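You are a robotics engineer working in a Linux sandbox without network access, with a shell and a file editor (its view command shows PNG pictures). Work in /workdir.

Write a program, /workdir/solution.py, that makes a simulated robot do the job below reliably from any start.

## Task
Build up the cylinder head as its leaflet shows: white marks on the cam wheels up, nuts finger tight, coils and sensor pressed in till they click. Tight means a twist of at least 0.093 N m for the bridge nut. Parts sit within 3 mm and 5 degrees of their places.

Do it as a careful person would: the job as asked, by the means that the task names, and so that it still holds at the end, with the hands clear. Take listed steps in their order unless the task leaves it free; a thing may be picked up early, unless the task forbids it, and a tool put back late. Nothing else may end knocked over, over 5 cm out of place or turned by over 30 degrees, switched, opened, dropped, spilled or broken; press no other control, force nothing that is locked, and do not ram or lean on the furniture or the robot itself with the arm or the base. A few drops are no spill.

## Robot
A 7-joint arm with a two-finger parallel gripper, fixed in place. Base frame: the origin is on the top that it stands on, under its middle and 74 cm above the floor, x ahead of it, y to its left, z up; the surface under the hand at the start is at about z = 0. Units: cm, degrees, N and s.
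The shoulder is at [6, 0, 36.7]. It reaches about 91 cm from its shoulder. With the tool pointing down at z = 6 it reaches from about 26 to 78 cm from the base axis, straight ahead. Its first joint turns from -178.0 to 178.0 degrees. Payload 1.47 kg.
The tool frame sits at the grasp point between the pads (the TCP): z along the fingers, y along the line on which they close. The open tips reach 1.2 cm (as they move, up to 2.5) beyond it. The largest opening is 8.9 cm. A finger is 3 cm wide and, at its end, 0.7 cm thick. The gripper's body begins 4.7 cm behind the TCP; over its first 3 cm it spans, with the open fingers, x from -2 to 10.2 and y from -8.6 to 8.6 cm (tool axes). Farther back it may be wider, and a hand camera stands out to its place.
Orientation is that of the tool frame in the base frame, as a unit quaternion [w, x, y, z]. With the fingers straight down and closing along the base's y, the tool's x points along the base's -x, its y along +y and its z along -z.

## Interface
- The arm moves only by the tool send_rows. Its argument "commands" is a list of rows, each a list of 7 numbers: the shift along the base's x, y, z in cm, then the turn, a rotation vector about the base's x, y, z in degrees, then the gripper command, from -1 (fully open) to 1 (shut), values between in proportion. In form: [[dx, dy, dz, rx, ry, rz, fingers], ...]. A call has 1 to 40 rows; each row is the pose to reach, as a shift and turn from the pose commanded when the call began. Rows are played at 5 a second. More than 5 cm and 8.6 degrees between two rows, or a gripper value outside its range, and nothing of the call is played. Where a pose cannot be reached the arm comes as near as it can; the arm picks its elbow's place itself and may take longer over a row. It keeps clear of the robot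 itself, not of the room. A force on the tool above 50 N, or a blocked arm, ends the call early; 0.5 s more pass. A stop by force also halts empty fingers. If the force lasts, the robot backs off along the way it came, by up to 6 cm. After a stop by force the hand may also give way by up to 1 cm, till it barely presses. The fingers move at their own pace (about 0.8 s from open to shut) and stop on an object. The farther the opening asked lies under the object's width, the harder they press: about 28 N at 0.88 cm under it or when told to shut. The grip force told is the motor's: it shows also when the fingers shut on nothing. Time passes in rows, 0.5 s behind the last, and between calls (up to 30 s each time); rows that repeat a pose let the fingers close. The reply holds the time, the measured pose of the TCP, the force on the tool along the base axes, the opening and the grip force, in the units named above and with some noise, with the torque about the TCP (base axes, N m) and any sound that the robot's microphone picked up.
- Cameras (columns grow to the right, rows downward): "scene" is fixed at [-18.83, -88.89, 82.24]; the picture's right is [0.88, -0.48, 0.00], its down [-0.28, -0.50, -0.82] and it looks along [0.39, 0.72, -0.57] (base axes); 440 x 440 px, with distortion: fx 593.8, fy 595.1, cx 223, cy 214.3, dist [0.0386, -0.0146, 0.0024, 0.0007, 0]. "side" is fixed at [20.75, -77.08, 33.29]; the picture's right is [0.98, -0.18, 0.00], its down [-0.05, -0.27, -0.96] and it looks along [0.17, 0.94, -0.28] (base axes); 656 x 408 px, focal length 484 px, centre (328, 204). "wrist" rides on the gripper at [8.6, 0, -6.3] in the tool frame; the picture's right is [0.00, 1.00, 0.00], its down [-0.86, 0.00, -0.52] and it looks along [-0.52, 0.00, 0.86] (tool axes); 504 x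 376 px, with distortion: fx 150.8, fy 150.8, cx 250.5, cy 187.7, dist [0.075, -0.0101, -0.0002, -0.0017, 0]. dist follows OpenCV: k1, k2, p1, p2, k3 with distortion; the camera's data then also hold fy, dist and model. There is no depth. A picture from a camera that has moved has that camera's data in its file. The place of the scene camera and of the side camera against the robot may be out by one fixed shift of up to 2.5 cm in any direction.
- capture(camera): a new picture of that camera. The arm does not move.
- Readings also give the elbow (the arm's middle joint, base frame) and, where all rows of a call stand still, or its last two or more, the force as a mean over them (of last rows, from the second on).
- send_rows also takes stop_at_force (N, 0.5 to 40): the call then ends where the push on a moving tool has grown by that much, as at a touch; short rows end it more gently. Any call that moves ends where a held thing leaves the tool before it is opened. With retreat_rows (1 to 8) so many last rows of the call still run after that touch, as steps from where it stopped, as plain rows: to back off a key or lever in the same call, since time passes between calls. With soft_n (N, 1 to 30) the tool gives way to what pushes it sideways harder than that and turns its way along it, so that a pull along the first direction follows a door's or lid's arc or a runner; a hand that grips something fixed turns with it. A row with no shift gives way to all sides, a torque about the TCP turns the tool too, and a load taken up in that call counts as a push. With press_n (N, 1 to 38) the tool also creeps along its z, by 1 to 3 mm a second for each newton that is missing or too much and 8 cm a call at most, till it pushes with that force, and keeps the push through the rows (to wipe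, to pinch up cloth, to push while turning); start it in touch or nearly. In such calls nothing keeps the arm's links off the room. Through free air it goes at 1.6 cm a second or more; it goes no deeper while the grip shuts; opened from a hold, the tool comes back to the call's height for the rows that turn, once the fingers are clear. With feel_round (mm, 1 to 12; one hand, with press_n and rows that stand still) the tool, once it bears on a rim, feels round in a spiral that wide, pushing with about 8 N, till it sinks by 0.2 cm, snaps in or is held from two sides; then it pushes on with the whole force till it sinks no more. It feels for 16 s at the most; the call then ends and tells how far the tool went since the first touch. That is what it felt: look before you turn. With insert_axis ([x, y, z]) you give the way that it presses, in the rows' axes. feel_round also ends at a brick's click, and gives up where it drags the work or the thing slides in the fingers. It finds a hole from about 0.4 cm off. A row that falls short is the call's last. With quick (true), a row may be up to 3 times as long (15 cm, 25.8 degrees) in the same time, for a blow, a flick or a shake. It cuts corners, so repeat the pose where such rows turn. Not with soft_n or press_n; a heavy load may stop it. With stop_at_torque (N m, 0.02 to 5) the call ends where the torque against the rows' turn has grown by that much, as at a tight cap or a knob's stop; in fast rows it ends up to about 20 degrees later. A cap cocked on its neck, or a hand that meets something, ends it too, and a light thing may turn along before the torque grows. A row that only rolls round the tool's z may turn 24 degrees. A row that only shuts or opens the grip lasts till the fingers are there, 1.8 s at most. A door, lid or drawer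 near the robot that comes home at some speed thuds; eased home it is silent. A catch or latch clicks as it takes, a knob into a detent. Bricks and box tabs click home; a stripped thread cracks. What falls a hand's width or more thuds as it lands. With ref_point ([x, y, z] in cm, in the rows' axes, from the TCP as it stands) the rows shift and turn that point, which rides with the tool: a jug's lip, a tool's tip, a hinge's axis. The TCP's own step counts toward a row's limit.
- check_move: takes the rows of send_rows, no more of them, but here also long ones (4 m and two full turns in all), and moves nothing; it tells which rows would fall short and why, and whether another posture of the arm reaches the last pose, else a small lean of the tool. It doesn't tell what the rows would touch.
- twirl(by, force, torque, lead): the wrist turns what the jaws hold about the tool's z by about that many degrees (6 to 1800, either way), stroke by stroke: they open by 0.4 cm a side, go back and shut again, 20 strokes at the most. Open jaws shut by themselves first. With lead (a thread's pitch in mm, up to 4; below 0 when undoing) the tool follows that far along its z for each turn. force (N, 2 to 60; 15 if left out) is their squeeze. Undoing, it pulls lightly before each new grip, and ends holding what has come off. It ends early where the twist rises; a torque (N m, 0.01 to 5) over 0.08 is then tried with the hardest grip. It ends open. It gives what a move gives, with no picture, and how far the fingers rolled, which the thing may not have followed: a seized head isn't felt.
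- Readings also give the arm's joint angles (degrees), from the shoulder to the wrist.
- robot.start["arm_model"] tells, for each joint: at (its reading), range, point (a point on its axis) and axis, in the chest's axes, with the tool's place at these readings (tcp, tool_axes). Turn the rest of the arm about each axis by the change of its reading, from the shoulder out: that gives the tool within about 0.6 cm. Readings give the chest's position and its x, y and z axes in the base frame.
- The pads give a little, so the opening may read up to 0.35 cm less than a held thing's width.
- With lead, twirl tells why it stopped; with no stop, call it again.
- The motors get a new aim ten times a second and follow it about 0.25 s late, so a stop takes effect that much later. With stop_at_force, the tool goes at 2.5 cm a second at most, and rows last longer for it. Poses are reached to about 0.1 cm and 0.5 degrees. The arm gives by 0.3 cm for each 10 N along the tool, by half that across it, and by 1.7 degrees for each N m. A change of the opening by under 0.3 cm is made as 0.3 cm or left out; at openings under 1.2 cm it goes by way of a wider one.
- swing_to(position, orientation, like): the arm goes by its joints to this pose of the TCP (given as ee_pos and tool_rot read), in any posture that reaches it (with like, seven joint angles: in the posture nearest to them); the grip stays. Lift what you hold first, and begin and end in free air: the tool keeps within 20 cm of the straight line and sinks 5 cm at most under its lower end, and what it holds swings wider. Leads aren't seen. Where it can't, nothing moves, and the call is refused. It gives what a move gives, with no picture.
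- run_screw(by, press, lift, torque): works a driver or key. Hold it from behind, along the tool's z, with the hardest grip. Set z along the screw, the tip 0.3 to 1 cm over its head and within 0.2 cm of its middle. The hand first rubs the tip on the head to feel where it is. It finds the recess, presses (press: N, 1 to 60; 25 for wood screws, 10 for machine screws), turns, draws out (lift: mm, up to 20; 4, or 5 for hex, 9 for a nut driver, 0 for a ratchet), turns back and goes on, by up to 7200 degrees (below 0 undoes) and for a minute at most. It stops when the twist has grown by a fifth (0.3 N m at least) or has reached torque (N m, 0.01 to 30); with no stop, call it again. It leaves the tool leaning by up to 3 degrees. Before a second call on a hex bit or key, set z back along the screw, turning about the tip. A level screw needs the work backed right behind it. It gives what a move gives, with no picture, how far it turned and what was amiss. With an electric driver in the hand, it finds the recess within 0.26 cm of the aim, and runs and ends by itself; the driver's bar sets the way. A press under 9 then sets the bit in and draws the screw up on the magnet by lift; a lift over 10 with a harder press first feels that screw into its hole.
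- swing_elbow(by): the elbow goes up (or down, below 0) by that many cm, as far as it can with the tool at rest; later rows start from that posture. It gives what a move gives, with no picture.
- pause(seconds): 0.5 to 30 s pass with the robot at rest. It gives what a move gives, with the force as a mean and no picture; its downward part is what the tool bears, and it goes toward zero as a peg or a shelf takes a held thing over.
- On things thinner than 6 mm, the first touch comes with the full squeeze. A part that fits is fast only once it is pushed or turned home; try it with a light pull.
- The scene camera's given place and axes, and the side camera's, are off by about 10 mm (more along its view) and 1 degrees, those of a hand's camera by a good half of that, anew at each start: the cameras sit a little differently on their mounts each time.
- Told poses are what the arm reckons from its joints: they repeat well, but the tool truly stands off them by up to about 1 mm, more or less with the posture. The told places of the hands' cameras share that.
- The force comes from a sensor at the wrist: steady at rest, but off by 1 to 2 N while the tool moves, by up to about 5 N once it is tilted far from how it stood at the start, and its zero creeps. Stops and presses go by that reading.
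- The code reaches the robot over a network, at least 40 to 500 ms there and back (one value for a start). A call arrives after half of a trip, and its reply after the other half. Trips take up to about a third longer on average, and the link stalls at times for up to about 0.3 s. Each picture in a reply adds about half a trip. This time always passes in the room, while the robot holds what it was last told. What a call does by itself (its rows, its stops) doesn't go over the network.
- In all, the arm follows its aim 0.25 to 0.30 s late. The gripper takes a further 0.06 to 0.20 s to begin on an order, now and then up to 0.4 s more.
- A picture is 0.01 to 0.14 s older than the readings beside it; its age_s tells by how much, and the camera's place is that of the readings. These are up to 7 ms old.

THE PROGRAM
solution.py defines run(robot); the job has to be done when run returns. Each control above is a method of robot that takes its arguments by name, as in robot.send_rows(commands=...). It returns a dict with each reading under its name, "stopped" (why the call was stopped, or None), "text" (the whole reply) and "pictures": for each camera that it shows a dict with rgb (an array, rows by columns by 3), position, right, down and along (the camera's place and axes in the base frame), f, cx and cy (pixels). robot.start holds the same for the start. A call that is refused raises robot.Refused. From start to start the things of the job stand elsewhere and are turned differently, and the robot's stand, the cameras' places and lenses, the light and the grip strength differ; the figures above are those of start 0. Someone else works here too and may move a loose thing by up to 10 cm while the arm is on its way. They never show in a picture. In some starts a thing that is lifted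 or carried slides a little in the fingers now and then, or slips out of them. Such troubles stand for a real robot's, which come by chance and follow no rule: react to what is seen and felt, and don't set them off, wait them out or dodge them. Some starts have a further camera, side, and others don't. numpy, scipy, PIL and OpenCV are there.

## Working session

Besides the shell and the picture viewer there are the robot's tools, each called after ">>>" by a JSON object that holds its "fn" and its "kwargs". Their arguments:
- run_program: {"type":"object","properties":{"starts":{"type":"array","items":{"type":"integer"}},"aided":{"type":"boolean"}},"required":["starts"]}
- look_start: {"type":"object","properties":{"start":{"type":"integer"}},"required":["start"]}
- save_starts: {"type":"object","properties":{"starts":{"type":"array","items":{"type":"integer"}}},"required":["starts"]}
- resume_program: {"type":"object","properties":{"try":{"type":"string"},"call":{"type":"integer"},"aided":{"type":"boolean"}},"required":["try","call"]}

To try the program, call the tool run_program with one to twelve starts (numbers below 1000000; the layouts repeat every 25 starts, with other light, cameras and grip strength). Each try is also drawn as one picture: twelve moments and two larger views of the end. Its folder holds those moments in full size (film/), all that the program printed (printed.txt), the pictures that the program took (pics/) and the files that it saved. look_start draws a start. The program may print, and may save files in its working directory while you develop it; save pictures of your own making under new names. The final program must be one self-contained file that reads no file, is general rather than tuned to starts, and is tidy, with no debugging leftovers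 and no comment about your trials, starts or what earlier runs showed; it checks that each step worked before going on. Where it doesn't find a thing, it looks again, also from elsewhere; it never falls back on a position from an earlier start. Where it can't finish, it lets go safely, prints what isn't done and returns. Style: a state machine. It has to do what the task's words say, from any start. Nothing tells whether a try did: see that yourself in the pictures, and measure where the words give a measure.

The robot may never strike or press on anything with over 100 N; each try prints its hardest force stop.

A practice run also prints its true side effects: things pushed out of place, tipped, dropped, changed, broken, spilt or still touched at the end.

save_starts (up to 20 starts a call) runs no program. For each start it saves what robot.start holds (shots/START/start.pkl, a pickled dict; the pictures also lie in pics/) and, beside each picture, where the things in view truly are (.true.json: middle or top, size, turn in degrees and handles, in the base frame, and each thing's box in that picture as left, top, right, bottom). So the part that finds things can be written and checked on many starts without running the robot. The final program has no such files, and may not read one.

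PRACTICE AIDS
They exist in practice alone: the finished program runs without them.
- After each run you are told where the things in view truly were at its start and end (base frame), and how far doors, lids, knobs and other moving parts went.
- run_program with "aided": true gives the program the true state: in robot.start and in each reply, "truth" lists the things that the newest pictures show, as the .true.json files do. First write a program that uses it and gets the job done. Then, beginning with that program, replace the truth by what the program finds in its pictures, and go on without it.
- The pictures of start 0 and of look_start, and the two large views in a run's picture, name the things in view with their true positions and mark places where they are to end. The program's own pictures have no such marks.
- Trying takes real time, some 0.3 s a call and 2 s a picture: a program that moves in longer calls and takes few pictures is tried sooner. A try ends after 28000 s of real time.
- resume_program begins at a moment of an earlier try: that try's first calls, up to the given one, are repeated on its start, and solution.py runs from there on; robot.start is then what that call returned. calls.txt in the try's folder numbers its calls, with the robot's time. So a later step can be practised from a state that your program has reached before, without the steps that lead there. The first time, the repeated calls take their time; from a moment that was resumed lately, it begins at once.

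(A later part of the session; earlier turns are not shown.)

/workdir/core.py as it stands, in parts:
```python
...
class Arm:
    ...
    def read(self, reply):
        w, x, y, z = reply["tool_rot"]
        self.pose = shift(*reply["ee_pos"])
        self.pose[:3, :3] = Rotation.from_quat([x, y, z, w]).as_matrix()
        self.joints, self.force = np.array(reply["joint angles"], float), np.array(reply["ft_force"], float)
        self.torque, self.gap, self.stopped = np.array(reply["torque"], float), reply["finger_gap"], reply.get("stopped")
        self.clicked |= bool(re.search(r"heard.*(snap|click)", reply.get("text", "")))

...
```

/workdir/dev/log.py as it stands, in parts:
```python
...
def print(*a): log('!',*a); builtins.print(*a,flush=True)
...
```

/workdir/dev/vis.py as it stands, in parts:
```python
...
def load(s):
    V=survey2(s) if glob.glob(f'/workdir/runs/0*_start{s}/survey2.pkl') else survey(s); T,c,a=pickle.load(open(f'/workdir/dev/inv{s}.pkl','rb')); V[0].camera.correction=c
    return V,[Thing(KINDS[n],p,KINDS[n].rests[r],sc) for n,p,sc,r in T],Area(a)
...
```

View /workdir/runs/043_start200/film.png

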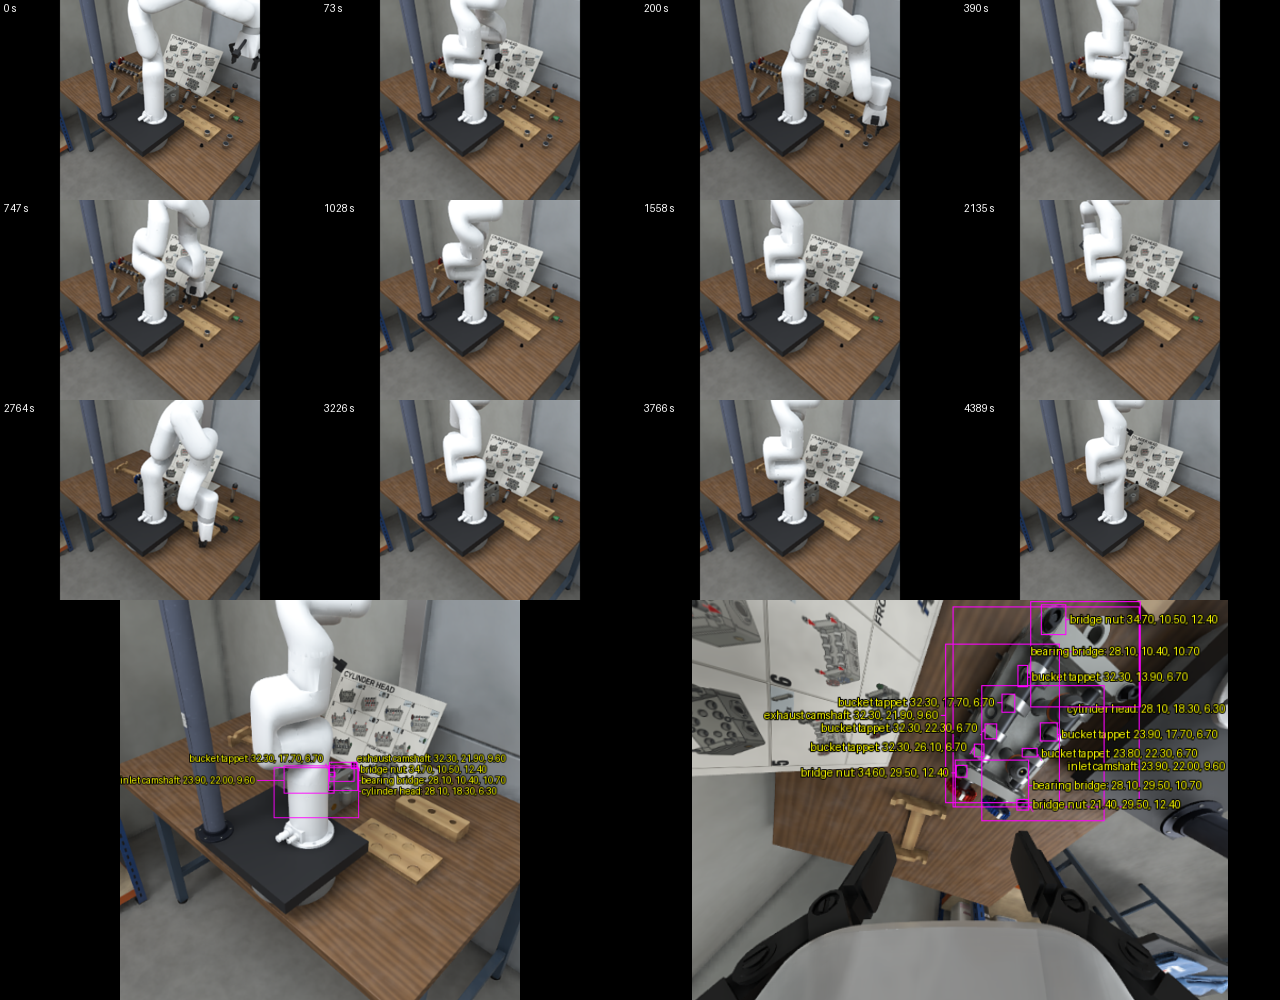

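View /workdir/runs/043_start209/film.png

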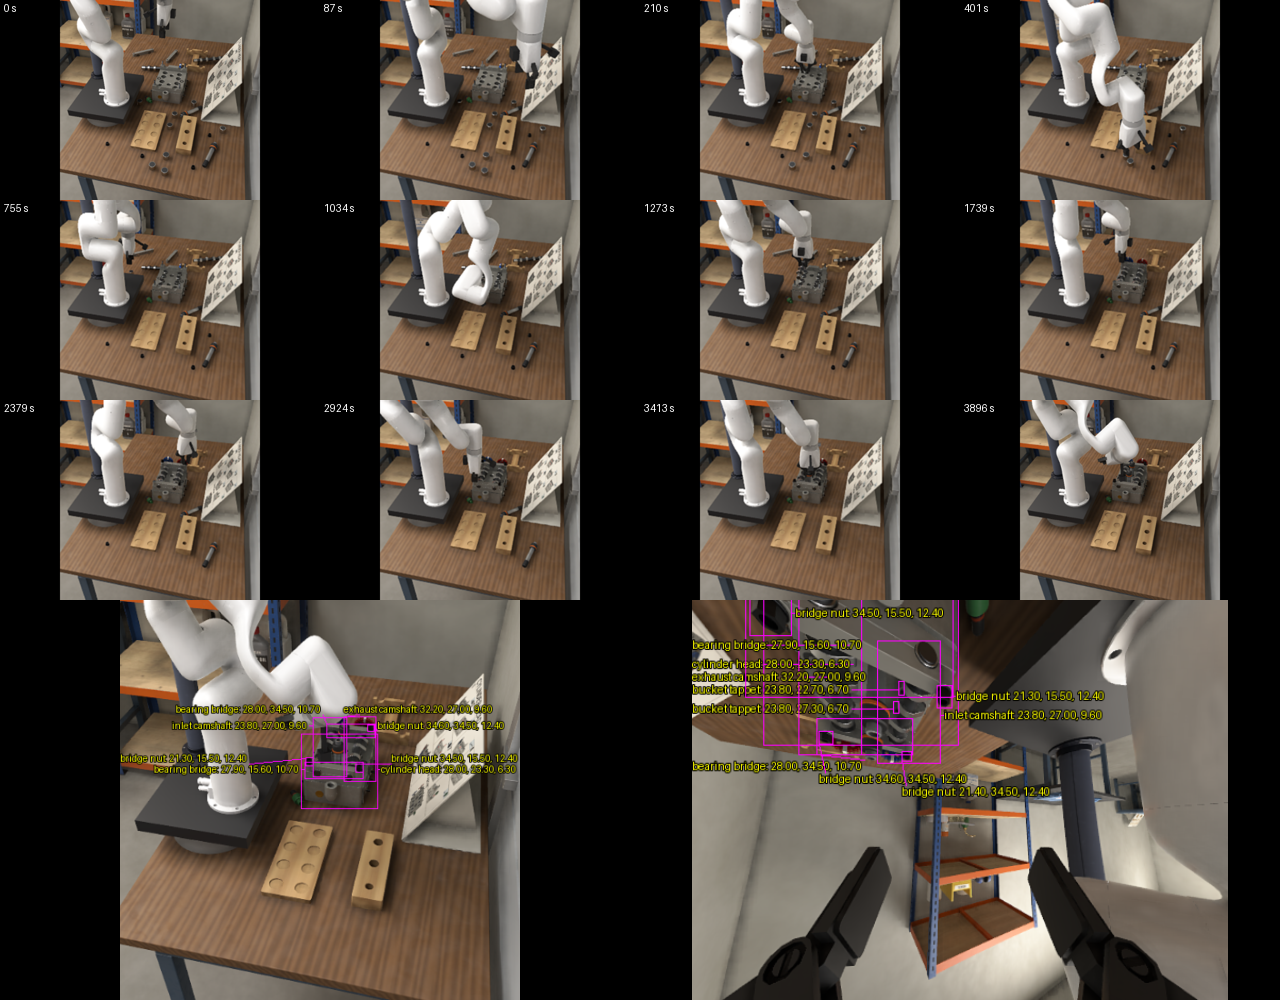

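```bash
cd /workdir && python3 - <<'E'
import json,glob,re,numpy as np
d='runs/043_start200/'
L=open(d+'calls.txt').read().splitlines()
T={int(l.split()[0]):l for l in L}
fs=sorted(glob.glob(d+'pics/*_wrist.json'),key=lambda f:int(re.findall(r'(\d+)_wrist',f)[0]))
for f in fs:
    n=int(re.findall(r'(\d+)_wrist',f)[0])
    if 2030<n<2200:
        j=json.load(open(f)); print(n,T.get(n),np.round(j['position'],1),np.round(j['along'],2))
print(j.keys())
E
```

```text
2034 2034 3778.6 s send_rows [43.7 -2.1 11.6] [-0.44  0.25 -0.86]
2042 2042 3803.5 s send_rows [39.8  7.5 27.7] [ 0.31  0.13 -0.94]
2046 2046 3808.8 s pause [39.   7.1 13.9] [ 0.3   0.13 -0.94]
2052 2052 3818.7 s send_rows [38.3  7.  10.9] [ 0.31  0.12 -0.94]
2057 2057 3825.5 s send_rows [38.3  6.9 23.8] [ 0.31  0.13 -0.94]
2064 2064 3835.8 s send_rows [37.4 18.2 18.8] [-0.93 -0.25  0.28]
2068 2068 3843.3 s swing_to [37.4 18.2 13.8] [-0.93 -0.25  0.28]
2103 2103 3900.4 s pause [35.4 11.6 29.3] [-0.45  0.25 -0.86]
2112 2112 3916.8 s capture [28.  42.4 20.4] [-0.39 -0.67 -0.63]
2120 2120 3931.0 s pause [ 43.1 -34.8  26. ] [ 0.03  0.52 -0.86]
2124 2124 3935.7 s capture [ 43.  -34.8  11.8] [ 0.04  0.51 -0.86]
2134 2134 3951.1 s swing_to [ 43.1 -34.9   8.8] [ 0.03  0.52 -0.86]
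2139 2139 3957.8 s capture [ 43.1 -34.9  18.8] [ 0.03  0.52 -0.86]
2147 2147 3972.7 s swing_to [40.3  7.3 28. ] [-0.26 -0.45 -0.86]
2151 2151 3979.6 s swing_to [ 61.2 -26.9  28.1] [-0.51 -0.   -0.86]
2155 2155 3987.6 s pause [52.3 -7.4 28.1] [-0.26  0.45 -0.86]
2160 2160 3997.6 s swing_to [50.9 -3.6 28.1] [-0.26 -0.45 -0.85]
2165 2165 4004.4 s capture [43.8 -7.4 28. ] [ 0.26  0.45 -0.86]
2169 2169 4010.3 s swing_to [43.5  7.6 28.1] [-0.51  0.   -0.86]
2172 2172 4016.5 s swing_to [44.5 -0.1 28. ] [-0.51  0.   -0.86]
2175 2175 4021.2 s swing_to [ 46.7 -28.2  28.1] [-0.26  0.44 -0.86]
2178 2178 4025.7 s capture [ 38.2 -28.4  28. ] [ 0.26  0.45 -0.86]
2181 2181 4030.8 s capture [26.5 -7.8 28.1] [ 0.52  0.   -0.86]
2184 2184 4035.3 s capture [27.6 -0.  28.1] [ 0.52 -0.   -0.86]
2188 2188 4043.3 s swing_to [ 61.3 -27.   28.1] [-0.51 -0.   -0.86]
2192 2192 4048.4 s pause [44.4 26.9 28. ] [ 0.52  0.   -0.86]
2195 2195 4054.8 s pause [28.9 54.1 28. ] [ 0.26 -0.45 -0.85]
2198 2198 4061.3 s swing_to [15.8 59.5 28. ] [ 0.26 -0.45 -0.85]
dict_keys(['position', 'right', 'down', 'along', 'f', 'cx', 'cy', 'fy', 'dist', 'model', 'age_s'])
```

```bash
cd /workdir && cat src/60_paths.py src/64_plans.py
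```

```text
# ---------------------------------------------------------------------------------------------------------
# Room for the arm, and paths through it
# ---------------------------------------------------------------------------------------------------------

TIP_MARGIN, HAND_MARGIN, LINK_MARGIN, SWING_MARGIN = 0.12, 0.5, 1.0, 1.5
ROLLS = np.arange(-170.0, 171.0, 4.0)
JOINT_WEIGHTS = np.array([1.0, 1.0, 0.7, 0.8, 0.5, 0.5, 0.25])
STAND_ZONE = [solid.grown(0.5) for solid in STAND]
HAND_BULK = np.array([(0, y, z, 3.6) for y in BOTH * 2.5 for z in (-7, -13)] + [(9.2, 0, -7.4, 2.4), (0, 0, 0, 2.8)])
NO_LOAD = np.zeros((0, 4))


def ball_room(poses, balls, solids):
    return clearance(apply(poses, balls[:, :3]), balls[:, 3], solids) if len(balls) else np.full(poses.shape[:-2], 6.0)


def hand_room(tools, gap, obstacles):
    """The gap that the hand has to spare at each pose."""
    tips, rest = finger_balls(round(gap, 1))
    solids = obstacles + STAND_ZONE
    return np.minimum(ball_room(tools, tips, solids) - TIP_MARGIN, ball_room(tools, rest, solids) - HAND_MARGIN)


def arm_room(joints, obstacles, load=NO_LOAD):
    """The gap that the arm's links have to spare in each posture, from the room and from the robot itself."""
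    centres, radii, carriers = arm_balls(joints)
    carried = np.r_[HAND_BULK, load[::6]]
    hand = apply(tool_pose(joints), carried[:, :3])
    upper, outer, inner, wrist = carriers <= 2, carriers >= 4, carriers <= 4, carriers >= 5
    gaps = [clearance(centres[:, outer], radii[outer], obstacles + STAND), clearance(centres[:, upper], radii[upper], STAND[2:3])]
    for some, some_radii, others in ((hand, carried[:, 3], inner), (centres[:, wrist], radii[wrist], upper)):
        distances = length(some[:, :, None] - centres[:, None, others]) - some_radii[:, None] - radii[others]
        gaps.append(distances.min((1, 2)) - 1.0)
    return np.minimum.reduce(gaps) - LINK_MARGIN


def joint_distance(a, b):
    return length((a - b) * JOINT_WEIGHTS)


def best_postures(tools, obstacles, load=NO_LOAD, tries=6):
    """For each tool pose the best posture that has room, and its cost, which is infinite if there is none."""
    joints = postures(tools, ROLLS)
    costs = posture_cost(joints)
    rows, picks = np.arange(len(tools))[:, None], np.argsort(costs, 1)[:, :2 * tries:2]
    joints, costs = np.nan_to_num(joints[rows, picks]), costs[rows, picks]
    room = arm_room(joints.reshape(-1, 7), obstacles, load).reshape(costs.shape)
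    costs = np.where(room > 0, costs + 0.25 * np.maximum(2 - room, 0), np.inf)
    best = rows[:, 0], np.argmin(costs, 1)
    return joints[best], costs[best]


def along(stops, step):
    """Tool poses on the straight lines through the stops."""
    legs = [blend(a, b, spread(0, 1, step / max(length(b[:3, 3] - a[:3, 3]), step))[1:]) for a, b in zip(stops, stops[1:])]
    return np.concatenate([stops[0][None], *legs])


def follow(joints, tools):
    """The postures in which the arm would follow the tool poses, or None if it cannot."""
    track = []
    for choices in postures(tools, np.clip(joints[6] + 70 * np.linspace(-1, 1, 81) * np.abs(np.linspace(-1, 1, 81)), -172, 172)):
        change, stoop = choices - joints, np.radians(joints[1])
        change[:, 0] += change[:, 2] * np.cos(stoop)
        change[:, 2] *= 0.2 + abs(np.sin(stoop))
        steps = joint_distance(change, 0.0)
        costs = np.where(steps < 30, posture_cost(choices) + steps / 15, np.inf)
        if np.isinf(costs.min()):
            return None
        joints = choices[np.argmin(costs)]
        track.append(joints)
    return np.array(track)


def turning_room(tool, joints, point, gap, obstacles):
    """By how many degrees, back and on, the arm can turn the tool round the upright line through a point."""
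    ends = []
    for side in BOTH:
        angle, track = 0.0, joints[None]
        while abs(angle) < 90 and side * (joints[6] + angle) < 158:
            pose = circled(tool, point, [angle + 10 * side])
            track = follow(track[-1], pose)
            if track is None or hand_room(pose, gap, obstacles) < 0 or arm_room(track, obstacles) < 0:
                break
            angle += 10 * side
        ends.append(angle)
    return ends


def posture_room(joints, gap, load, obstacles):
    """The gap that the hand, its load and the arm have to spare in each posture."""
    tools = tool_pose(joints)
    return np.minimum.reduce([hand_room(tools, gap, obstacles), ball_room(tools, load, obstacles + STAND) - HAND_MARGIN,
                              arm_room(joints, obstacles, load) + 1.0])


def swing_is_free(start, end, gap, load, obstacles):
    """Whether there is room while the joints go evenly from one posture to the other."""
    joints = start + spread(0, 1, 2.5 / max(joint_distance(start, end), 2.5))[:, None] * (end - start)
    room = posture_room(joints, gap, load, obstacles)
    away = np.minimum(joint_distance(joints, start), joint_distance(joints, end))
    return np.all(room > np.minimum(SWING_MARGIN, min(room[0], room[-1]) - 0.3 + away / 6))


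@lru_cache(maxsize=None)
def high_postures():
    """Postures high over the bench, which lead from any side of it to any other."""
    azimuth, radius, height = product(np.arange(-135.0, 136, 22.5), [32.0, 45.0], [20.0, 30.0, 42.0])
    tools = moved(turn(Z, azimuth) @ shift(radius, 0, height) @ POINTING_DOWN, SHOULDER * X)
    joints, costs = best_postures(tools, [])
    return joints[np.isfinite(costs)]


def waypoints(start, goal, gap, load, obstacles):
    """Postures with room to pass through, high ones and ones scattered round the direct way.

    The nearest come first and, with a load, the lowest.
    """
    random, high = np.random.default_rng(0), high_postures().copy()
    share = joint_distance(high, start) / (joint_distance(high, start) + joint_distance(high, goal))
    high[:, 6] = start[6] + share * (goal[6] - start[6])
    scattered = (start + random.uniform(-0.3, 1.3, (500, 1)).clip(0, 1) * (goal - start)
                 + random.uniform(5, 28, (500, 1)) * random.normal(size=(500, 7)) / JOINT_WEIGHTS.clip(0.5))
    nodes = np.r_[high, scattered[(limit_margin(scattered) > 4) & (scattered[:, 3] > 33)]]
    room = posture_room(nodes, gap, load, obstacles)
    detour = joint_distance(nodes, start) + joint_distance(nodes, goal) + 60 * (np.arange(len(nodes)) >= len(high)) - 5 * room
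    detour += 4 * tool_pose(nodes)[:, 2, 3] * bool(len(load))
    return nodes[np.argsort(np.where(room > SWING_MARGIN, detour, np.inf))[:min(np.sum(room > SWING_MARGIN), 220)]]


def swing_path(start, goal, gap, load, obstacles, barred=()):
    """A chain of postures to the goal with room between each two, or None. `barred` are swings that are ruled out.

    Chains are grown from both ends till two of them meet, and the corners of the result are cut.
    """
    def free(a, b):
        return (all(joint_distance(np.array([a, b]), swing).max() > 3 for swing in barred)
                and swing_is_free(a, b, gap, load, obstacles))

    def grow(chains, node, outward):
        for chain in sorted(chains, key=lambda chain: joint_distance(chain[-1], node))[:2] + chains[:len(chains) > 2]:
            if free(*[chain[-1], node][::outward]):
                chains.append(chain + [node])
                return chains[-1]
        return None

    if free(start, goal):
        return [goal]
    from_start, from_goal = [[start]], [[goal]]
    for node in waypoints(start, goal, gap, load, obstacles):
        there, back = grow(from_start, node, 1), grow(from_goal, node, -1)
        if there and back:
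            chain, path = there[1:] + back[-2::-1], [start]
            while chain:
                farthest = next((k for k in range(len(chain) - 1, 0, -1) if free(path[-1], chain[k])), 0)
                path, chain = path + [chain[farthest]], chain[farthest + 1:]
            return path[1:]
    return None


# ---------------------------------------------------------------------------------------------------------
# Deciding how a part gets to its seat
# ---------------------------------------------------------------------------------------------------------

EASY_COST, STAGING_COST = 3.0, 1.5
LEANS, PUSHING_LEANS = (20.0, 35.0, 50.0), (20.0, 35.0, 50.0, 65.0, 75.0)


@dataclass
class Stage:
    """A way to put a part down: it is let go at `pose`, `height` above the bench, and settles in `rest`.

    One that is put down `on_edge` is tipped onto its face by drawing the barely opened fingers back over it.
    """
    rest: Rest
    pose: np.ndarray
    height: float
    on_edge: bool = False

    def place(self, kind, frame=np.eye(4), obstacles=()):
        return Place(kind, frame @ self.pose, list(obstacles), plays=(SNUG, SNUG) if self.on_edge else (WIDE, NARROW))


@dataclass
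class Transfer:
    """Picks a part up at one place and takes it to another: its seat or, to be gripped anew, a spot on the bench."""
    thing: Thing
    grip: Grip
    start: Place
    end: Place
    cost: float
    stage: Stage = None


@dataclass
class Push:
    """Sets the shut finger tips behind a point of a part, or on its top, and moves them on by `stroke`."""
    thing: Thing
    contact: np.ndarray
    visit: Visit
    stroke: np.ndarray
    by_top: bool


def source_place(scene, thing, *ignored, tight=False):
    """Where a part is picked up. If that is `tight`, the finger tips may brush what is next to it."""
    lift = max(thing.rest.enclosed - thing.pose[2, 3], 0.0) + (2.2 if thing.kind in CAMS else 0.8)
    return Place(thing.kind, thing.pose, [solid.grown(-0.35 * tight) for solid in scene.obstacles(thing, *ignored)], lift)


def seat_place(scene, seat, thing):
    return Place(seat.kind, moved(scene.head.pose @ seat.pose, seat.release * Z), scene.obstacles(thing),
                 seat.entry - seat.release + 1.0, seat.kind is NUT)


@lru_cache(maxsize=None)
def stages_of(kind):
    """The ways to put a part down, the ones that leave it most nearly upright first.

    Where the fingers would touch the bench first, it is put on an edge, or let go just above the bench.
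    """
    stages = []
    for rest in sorted([kind.rests[0], *kind.upsets], key=lambda rest: -round(rest.pose[2, 2], 2)):
        stages.append(Stage(rest, rest.pose, 0.0))
        for roll in {BRIDGE: (40.0, -40.0), NUT: (35.0,)}.get(kind, ()):
            pose = turn(X, roll) @ rest.pose
            foot = kind.solids[0].at(pose)
            stages.append(Stage(rest, moved(pose, (foot.extent[2] - foot.pose[2, 3]) * Z), 0.0, True))
        stages += [Stage(rest, moved(rest.pose, height * Z), height) for height in (0.5, 1.0)]
    return stages


def makeshift_stages(kind, grip):
    """Ways to put down a part that is held so that no other will do: upright, or just as it hangs from the hand."""
    for height, pose in itertools.product((0.0, 1.0, 2.5), (np.eye(4), POINTING_DOWN @ inverse(grip.tool))):
        lowest = np.min(apply(pose, kind.balls[:, :3])[:, 2] - kind.balls[:, 3])
        yield Stage(kind.rests[0], moved(pose, (height - lowest) * Z), height)


def free_spots(scene, thing, count):
    """Spots of the bench in easy reach with room for the thing and the hand, the best first."""
    spots, near = scene.area.spots(2.5), (thing.middle + scene.head.middle) / 2 * [1, 1, 0]
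    radius = length(spots - SHOULDER * X)
    spots, radius = spots[(radius > 27) & (radius < 64)], radius[(radius > 27) & (radius < 64)]
    solids = scene.obstacles(thing) + STAND
    low = np.minimum(clearance(spots[:, None] + Z, 0.0, solids, 20), scene.area.depth(spots) - 3)
    high = clearance(spots[:, None] + 10 * Z, 0.0, solids, 20)
    scores = 0.5 * np.minimum(low - thing.kind.size, 6) + 0.2 * high - length(spots - near) / 25 - np.abs(radius - 44) / 10
    return spots[low > 3.5][apart(spots[low > 3.5], scores[low > 3.5], 9.0, count)]


def staging_frames(scene, thing, stage, spot):
    """Frames on the bench, turned every way, that put the stage at the spot with room round the part."""
    kind = thing.kind
    yaws = np.arange(0.0, 360, 360 if kind.is_round and abs(stage.pose[2, 2]) > 0.99 else 45)
    frames = moved(turn(Z, heading(spot - SHOULDER) + yaws) @ shift(*-apply(stage.pose, kind.middle)[:2]), spot)
    room = ball_room(frames @ stage.pose, kind.balls, scene.obstacles(thing) + STAND)
    return frames[(room > 1.0) & (scene.area.depth(apply(frames @ stage.pose, kind.balls[:, :3])).min(-1) > 3)]


def usable(place, grips):
    """The grips with which the hand keeps above the bench at the place."""
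    return [grip for grip in grips if len(place.choices(grip))]


def onward_cost(scene, thing, pose, seat, limit):
    """What it costs to take a part on from a pose: to its seat, or else to a stage that leaves it more upright."""
    kind, obstacles = thing.kind, scene.obstacles(thing)
    start = Place(kind, pose, obstacles)
    grips = usable(start, grips_of(kind))
    cost = best_grip(start, seat, [grip for grip in grips if grip.fits], limit)[1]
    for stage in stages_of(kind):
        if np.isinf(cost) and stage.rest.pose[2, 2] > pose[2, 2] + 0.1:
            suited = usable(stage.place(kind), grips)
            for frame in staging_frames(scene, thing, stage, apply(pose, kind.middle) * [1, 1, 0])[::2] if suited else ():
                cost = min(cost, best_grip(start, stage.place(kind, frame, obstacles), suited, min(cost, limit))[1])
            cost += STAGING_COST
    return cost


def staged_transfer(scene, thing, start, grips, seat):
    """The best transfer, with one of the grips, to a place from which the part can be taken on to its seat (if any).

    Without a `start`, the part is in the hand already.
    """
    kind, obstacles, spots = thing.kind, scene.obstacles(thing), free_spots(scene, thing, 4)
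    grips = usable(start, grips) if start else grips
    for stage in [*stages_of(kind), *(() if start else makeshift_stages(kind, grips[0]))]:
        suited = usable(stage.place(kind), grips)
        for spot in spots if suited else ():
            best, limit = None, np.inf
            for frame in staging_frames(scene, thing, stage, spot):
                place = stage.place(kind, frame, obstacles)
                grip, cost = best_grip(start or place, place, suited, limit)
                if grip and seat:
                    cost = max(cost, onward_cost(scene, thing, frame @ stage.rest.pose, seat, limit))
                if cost < limit:
                    best, limit = Transfer(thing, grip, start, place, cost + STAGING_COST + 2 * stage.height, stage), cost
                if cost < EASY_COST:
                    break
            if best:
                return best
    return None


def tool_turns(leans=LEANS):
    """The tool pointing down, turned every way, upright and leaning."""
    lean, toward, roll = product(leans, np.arange(0.0, 360.0, 30.0), [0.0, 90.0, 180.0, 270.0])
    return np.r_[SPINS, turn(Z, toward) @ turn(Y, lean) @ turn(Z, roll)] @ POINTING_DOWN


def touches(scene, thing, points, stroke, turns):
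    """Visits that bring the shut tips to one of the points by a thing, with room for a stroke from there.

    The first points are the better ones.
    """
    place = Place(thing.kind, thing.pose, scene.obstacles(thing))
    corners = apply(turns, lattice(BOTH * PAD_HALF_WIDTH, BOTH * 0.7, tip_reach(0.0)))
    lowest = corners[..., 2:] < corners[..., 2:].min(1, keepdims=True) + 0.01
    tools = moved(turns, points[:, None] - (corners * lowest).sum(1) / lowest.sum(1)).reshape(-1, 4, 4)
    costs, room = np.repeat(0.1 * np.arange(len(points)), len(turns)), np.full(len(tools), 1.0)
    for share in spread(0, 1, 1.5 / length(stroke)):
        free = room > 0
        room[free] = np.minimum(room[free], hand_room(moved(tools[free], share * stroke), 0.0, place.obstacles) - 0.15)
    room[room > 0] *= hand_room(tools[room > 0], 0.0, place.own + [BENCH]) > 0.1
    for visit in place.visits(tools, 0.0, room, 12, costs):
        track = follow(visit.joints, along([visit.tool, moved(visit.tool, stroke)], 2.0))
        if track is not None and arm_room(track, place.obstacles + [BENCH]).min() > 0:
            yield visit


def holds_in_seat(scene, thing, opening):
    """Visits that put the open fingers round a fitted part; at a cam wheel, best with the camera on its outer side."""
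    place, section = Place(thing.kind, thing.pose, scene.obstacles(thing)), SEATED_SECTIONS[thing.kind]
    tools = thing.pose @ np.array([grip.tool for grip in section.grips()])
    room = np.minimum(*(hand_room(tools, gap, place.obstacles) for gap in (opening, section.width)))
    return place.visits(tools, opening, room, 10, (thing.kind in CAMS) * 1.0 * (tools[:, :3, 0] @ thing.pose[:3, 0] > 0))


def pushed(thing, contacts, offsets):
    """The poses that a thing goes through, sliding and turning, while a point of it is pushed along the bench."""
    track, steps = [np.tile(thing.pose, (len(contacts), 1, 1))], offsets / 8
    for done in range(8):
        points = contacts + done * steps
        levers = np.cross(Z, points - apply(track[-1], thing.kind.middle))
        angles = np.sum(levers * steps, -1) / (length(levers) ** 2 + (0.55 * thing.kind.size) ** 2)
        track.append(moved(circled(track[-1], points, -np.degrees(angles)), steps))
    return np.array(track)


def ease_of_gripping(thing, poses, obstacles):
    """For poses that a thing could be slid to: how much room its grips would have, and how well the arm reaches there."""
    place, grips = Place(thing.kind, thing.pose, []), grips_of(thing.kind)
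    tools = inverse(thing.pose) @ np.concatenate([place.choices(grip) @ grip.tool for grip in grips])
    tools = np.random.default_rng(0).permutation(tools)[:40]
    room = hand_room(poses[:, None] @ tools, grips[0].width + NARROW, obstacles).clip(-4, 2)
    radius = length((apply(poses, thing.kind.middle) - SHOULDER)[:, :2])
    return room.max(1) + room.mean(1) - np.maximum(26 - radius, 0) / 5 - np.maximum(radius - 66, 0) / 2


def pushes(scene, thing):
    """Ways to push the thing to where it is easier to grip, the best first.

    The finger tips go behind it. Where they have no room for that, they draw it a short way by its top.
    """
    obstacles, centres, radii = scene.obstacles(thing), apply(thing.pose, thing.kind.balls[:, :3]), thing.kind.balls[:, 3]
    ball, angle, mode = product(apart(centres, length(centres - thing.middle), 2.5, 8), np.arange(0.0, 360, 22.5), range(3))
    ways, by_top = turn(Z, angle)[:, :3, 0], mode == 2
    normals, offsets = np.where(by_top[:, None], Z, -ways), np.where(mode[:, None], 3.0, 6.0) * ways
    contacts = centres[ball] + radii[ball, None] * normals
    track = pushed(thing, contacts, offsets)
    swept = ball_room(track, thing.kind.balls, obstacles + STAND)
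    allowed = np.flatnonzero((clearance((contacts + normals)[:, None], 0.0, thing.solids) > 0.7)
                             & (swept.min(0) > np.minimum(swept[0], 0.3) - 0.3)
                             & (scene.area.depth(apply(track[-1], thing.kind.middle)) > thing.kind.size + 2))
    ease = ease_of_gripping(thing, np.r_[[thing.pose], track[-1, allowed]], obstacles)
    gains = (ease[1:] - ease[0]) * np.where(by_top[allowed], 0.4, 1.0)
    rise, back = product([-0.65, 0.0, 0.5], [0.6, 1.2, 2.0])
    for k in allowed[np.argsort(-gains)[:np.sum(gains > 0.15)]]:
        points, stroke = contacts[k] + np.outer(rise * radii[ball[k]], Z) - np.outer(back, ways[k]), offsets[k] + ways[k]
        if by_top[k]:
            points, stroke = contacts[k] + np.array([0.3 * Z - 0.25 * ways[k]]), offsets[k] - 0.6 * Z
        for visit in itertools.islice(touches(scene, thing, points, stroke, tool_turns(PUSHING_LEANS)), 1):
            yield Push(thing, contacts[k], visit, stroke, by_top[k])


def push_for(scene, thing):
    """The best push that has not been tried yet, or None. Tries made before a close look at the thing do not count."""
    def is_new(push):
        return all(length(push.contact - old.contact) > 1.0 or angle_between(push.stroke, old.stroke) > 30
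                   for old in scene.pushes if old.thing.examined or not thing.examined)

    return None if thing.rest.enclosed else next(filter(is_new, pushes(scene, thing)), None)


def freeing_step(scene, parts):
    """The gentlest step that gets one of the parts, or a neighbour that is in the way, out into the open; or None."""
    neighbours = [other for thing in parts for other in scene.loose
                  if other not in parts and other.kind in SECTIONS and ball_room(thing.pose, thing.kind.balls, other.solids) < 5
                  and not any(map(source_place(scene, thing).way, grips_of(thing.kind)))
                  and any(map(source_place(scene, thing, other).way, grips_of(thing.kind)))]
    transfers = (staged_transfer(scene, thing, source_place(scene, thing, tight=tight), grips_of(thing.kind), None)
                 for tight in (False, True) for thing in parts + neighbours
                 if not tight or sum(length(spot - thing.middle) < 1.5 for spot in scene.picks) < 3)
    return next(filter(None, itertools.chain(transfers, (push_for(scene, thing) for thing in parts + neighbours))), None)


def clearing_step(scene):
    """A step toward getting a part out of a place where the fitted camshafts would keep the hand from it, or None."""
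    cams = [solid for seat in SEATS if seat.kind in CAMS for solid in placed(seat.kind.solids, scene.head.pose @ seat.pose)]
    for thing in scene.loose:
        if thing.kind in SECTIONS and length(thing.middle - scene.head.middle) < 30:
            start = source_place(scene, thing)
            if not any(map(Place(thing.kind, thing.pose, start.obstacles + cams, start.lift).way, grips_of(thing.kind))):
                if step := freeing_step(scene, [thing]):
                    return step
    return None


def plan_for(scene, seat, regripping):
    """The next step toward filling the seat: a Transfer, a Push, or None.

    Once `regripping` has begun, any way straight to the seat is taken, however awkward.
    """
    grips, end = grips_of(seat.kind), seat_place(scene, seat, None)
    fitting = [grip for grip in grips if grip.fits]
    parts = sorted(scene.parts(seat.kind), key=lambda thing: abs(length(thing.middle - SHOULDER * X) - 42))
    starts, best = {thing: source_place(scene, thing) for thing in parts}, None
    for thing, start in starts.items():
        grip, cost = best_grip(start, end, fitting, best.cost if best else np.inf)
        best = Transfer(thing, grip, start, end, cost) if grip else best
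        if cost < EASY_COST:
            return best
    for thing, start in starts.items():
        if not best or best.cost > EASY_COST + STAGING_COST and not regripping:
            detour = staged_transfer(scene, thing, start, grips, end)
            best = detour if detour and (not best or detour.cost < best.cost) else best
        if best:
            return best
    return freeing_step(scene, parts)
```

```bash
cd /workdir && cat > dev/pm.py <<'E'
import sys,cv2,numpy as np,json
d=sys.argv[1]; ims=[]
for n in sys.argv[2:]:
    im=cv2.imread(f'/workdir/runs/{d}/pics/{int(n):03d}_wrist.png'); j=json.load(open(f'/workdir/runs/{d}/pics/{int(n):03d}_wrist.json'))
    cv2.putText(im,f"{n} {np.round(j['position'],1)}",(5,370),0,0.5,(0,255,255),1); ims.append(im)
ims+=[np.zeros_like(ims[0])]*(-len(ims)%3)
cv2.imwrite('/workdir/v/pm.png',np.vstack([np.hstack(ims[i:i+3]) for i in range(0,len(ims),3)]))
E
python3 dev/pm.py 043_start200 2120 2124 2134 2139 2151 2175; sed -n 2112,2150p runs/043_start200/calls.txt | tr '\n' ';'
```

```text
2112 3916.8 s capture;2113 3921.0 s swing_to;2114 3922.4 s pause;2115 3922.8 s capture;2116 3924.7 s swing_to;2117 3926.2 s pause;2118 3926.6 s capture;2119 3929.7 s swing_to;2120 3931.0 s pause;2121 3931.4 s capture;2122 3933.9 s swing_to;2123 3935.3 s pause;2124 3935.7 s capture;2125 3937.9 s swing_to;2126 3939.3 s pause;2127 3939.7 s capture;2128 3941.5 s swing_to;2129 3942.9 s pause;2130 3943.3 s capture;2131 3945.1 s swing_to;2132 3946.5 s pause;2133 3947.0 s capture;2134 3951.1 s swing_to;2135 3952.5 s pause;2136 3952.9 s capture;2137 3956.1 s swing_to;2138 3957.5 s pause;2139 3957.8 s capture;2140 3961.0 s swing_to;2141 3962.4 s pause;2142 3962.7 s capture;2143 3964.9 s swing_to;2144 3966.3 s pause;2145 3966.7 s capture;2146 3969.8 s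 swing_to;2147 3972.7 s swing_to;2148 3974.2 s pause;2149 3974.6 s capture;2150 3976.8 s swing_to;
```

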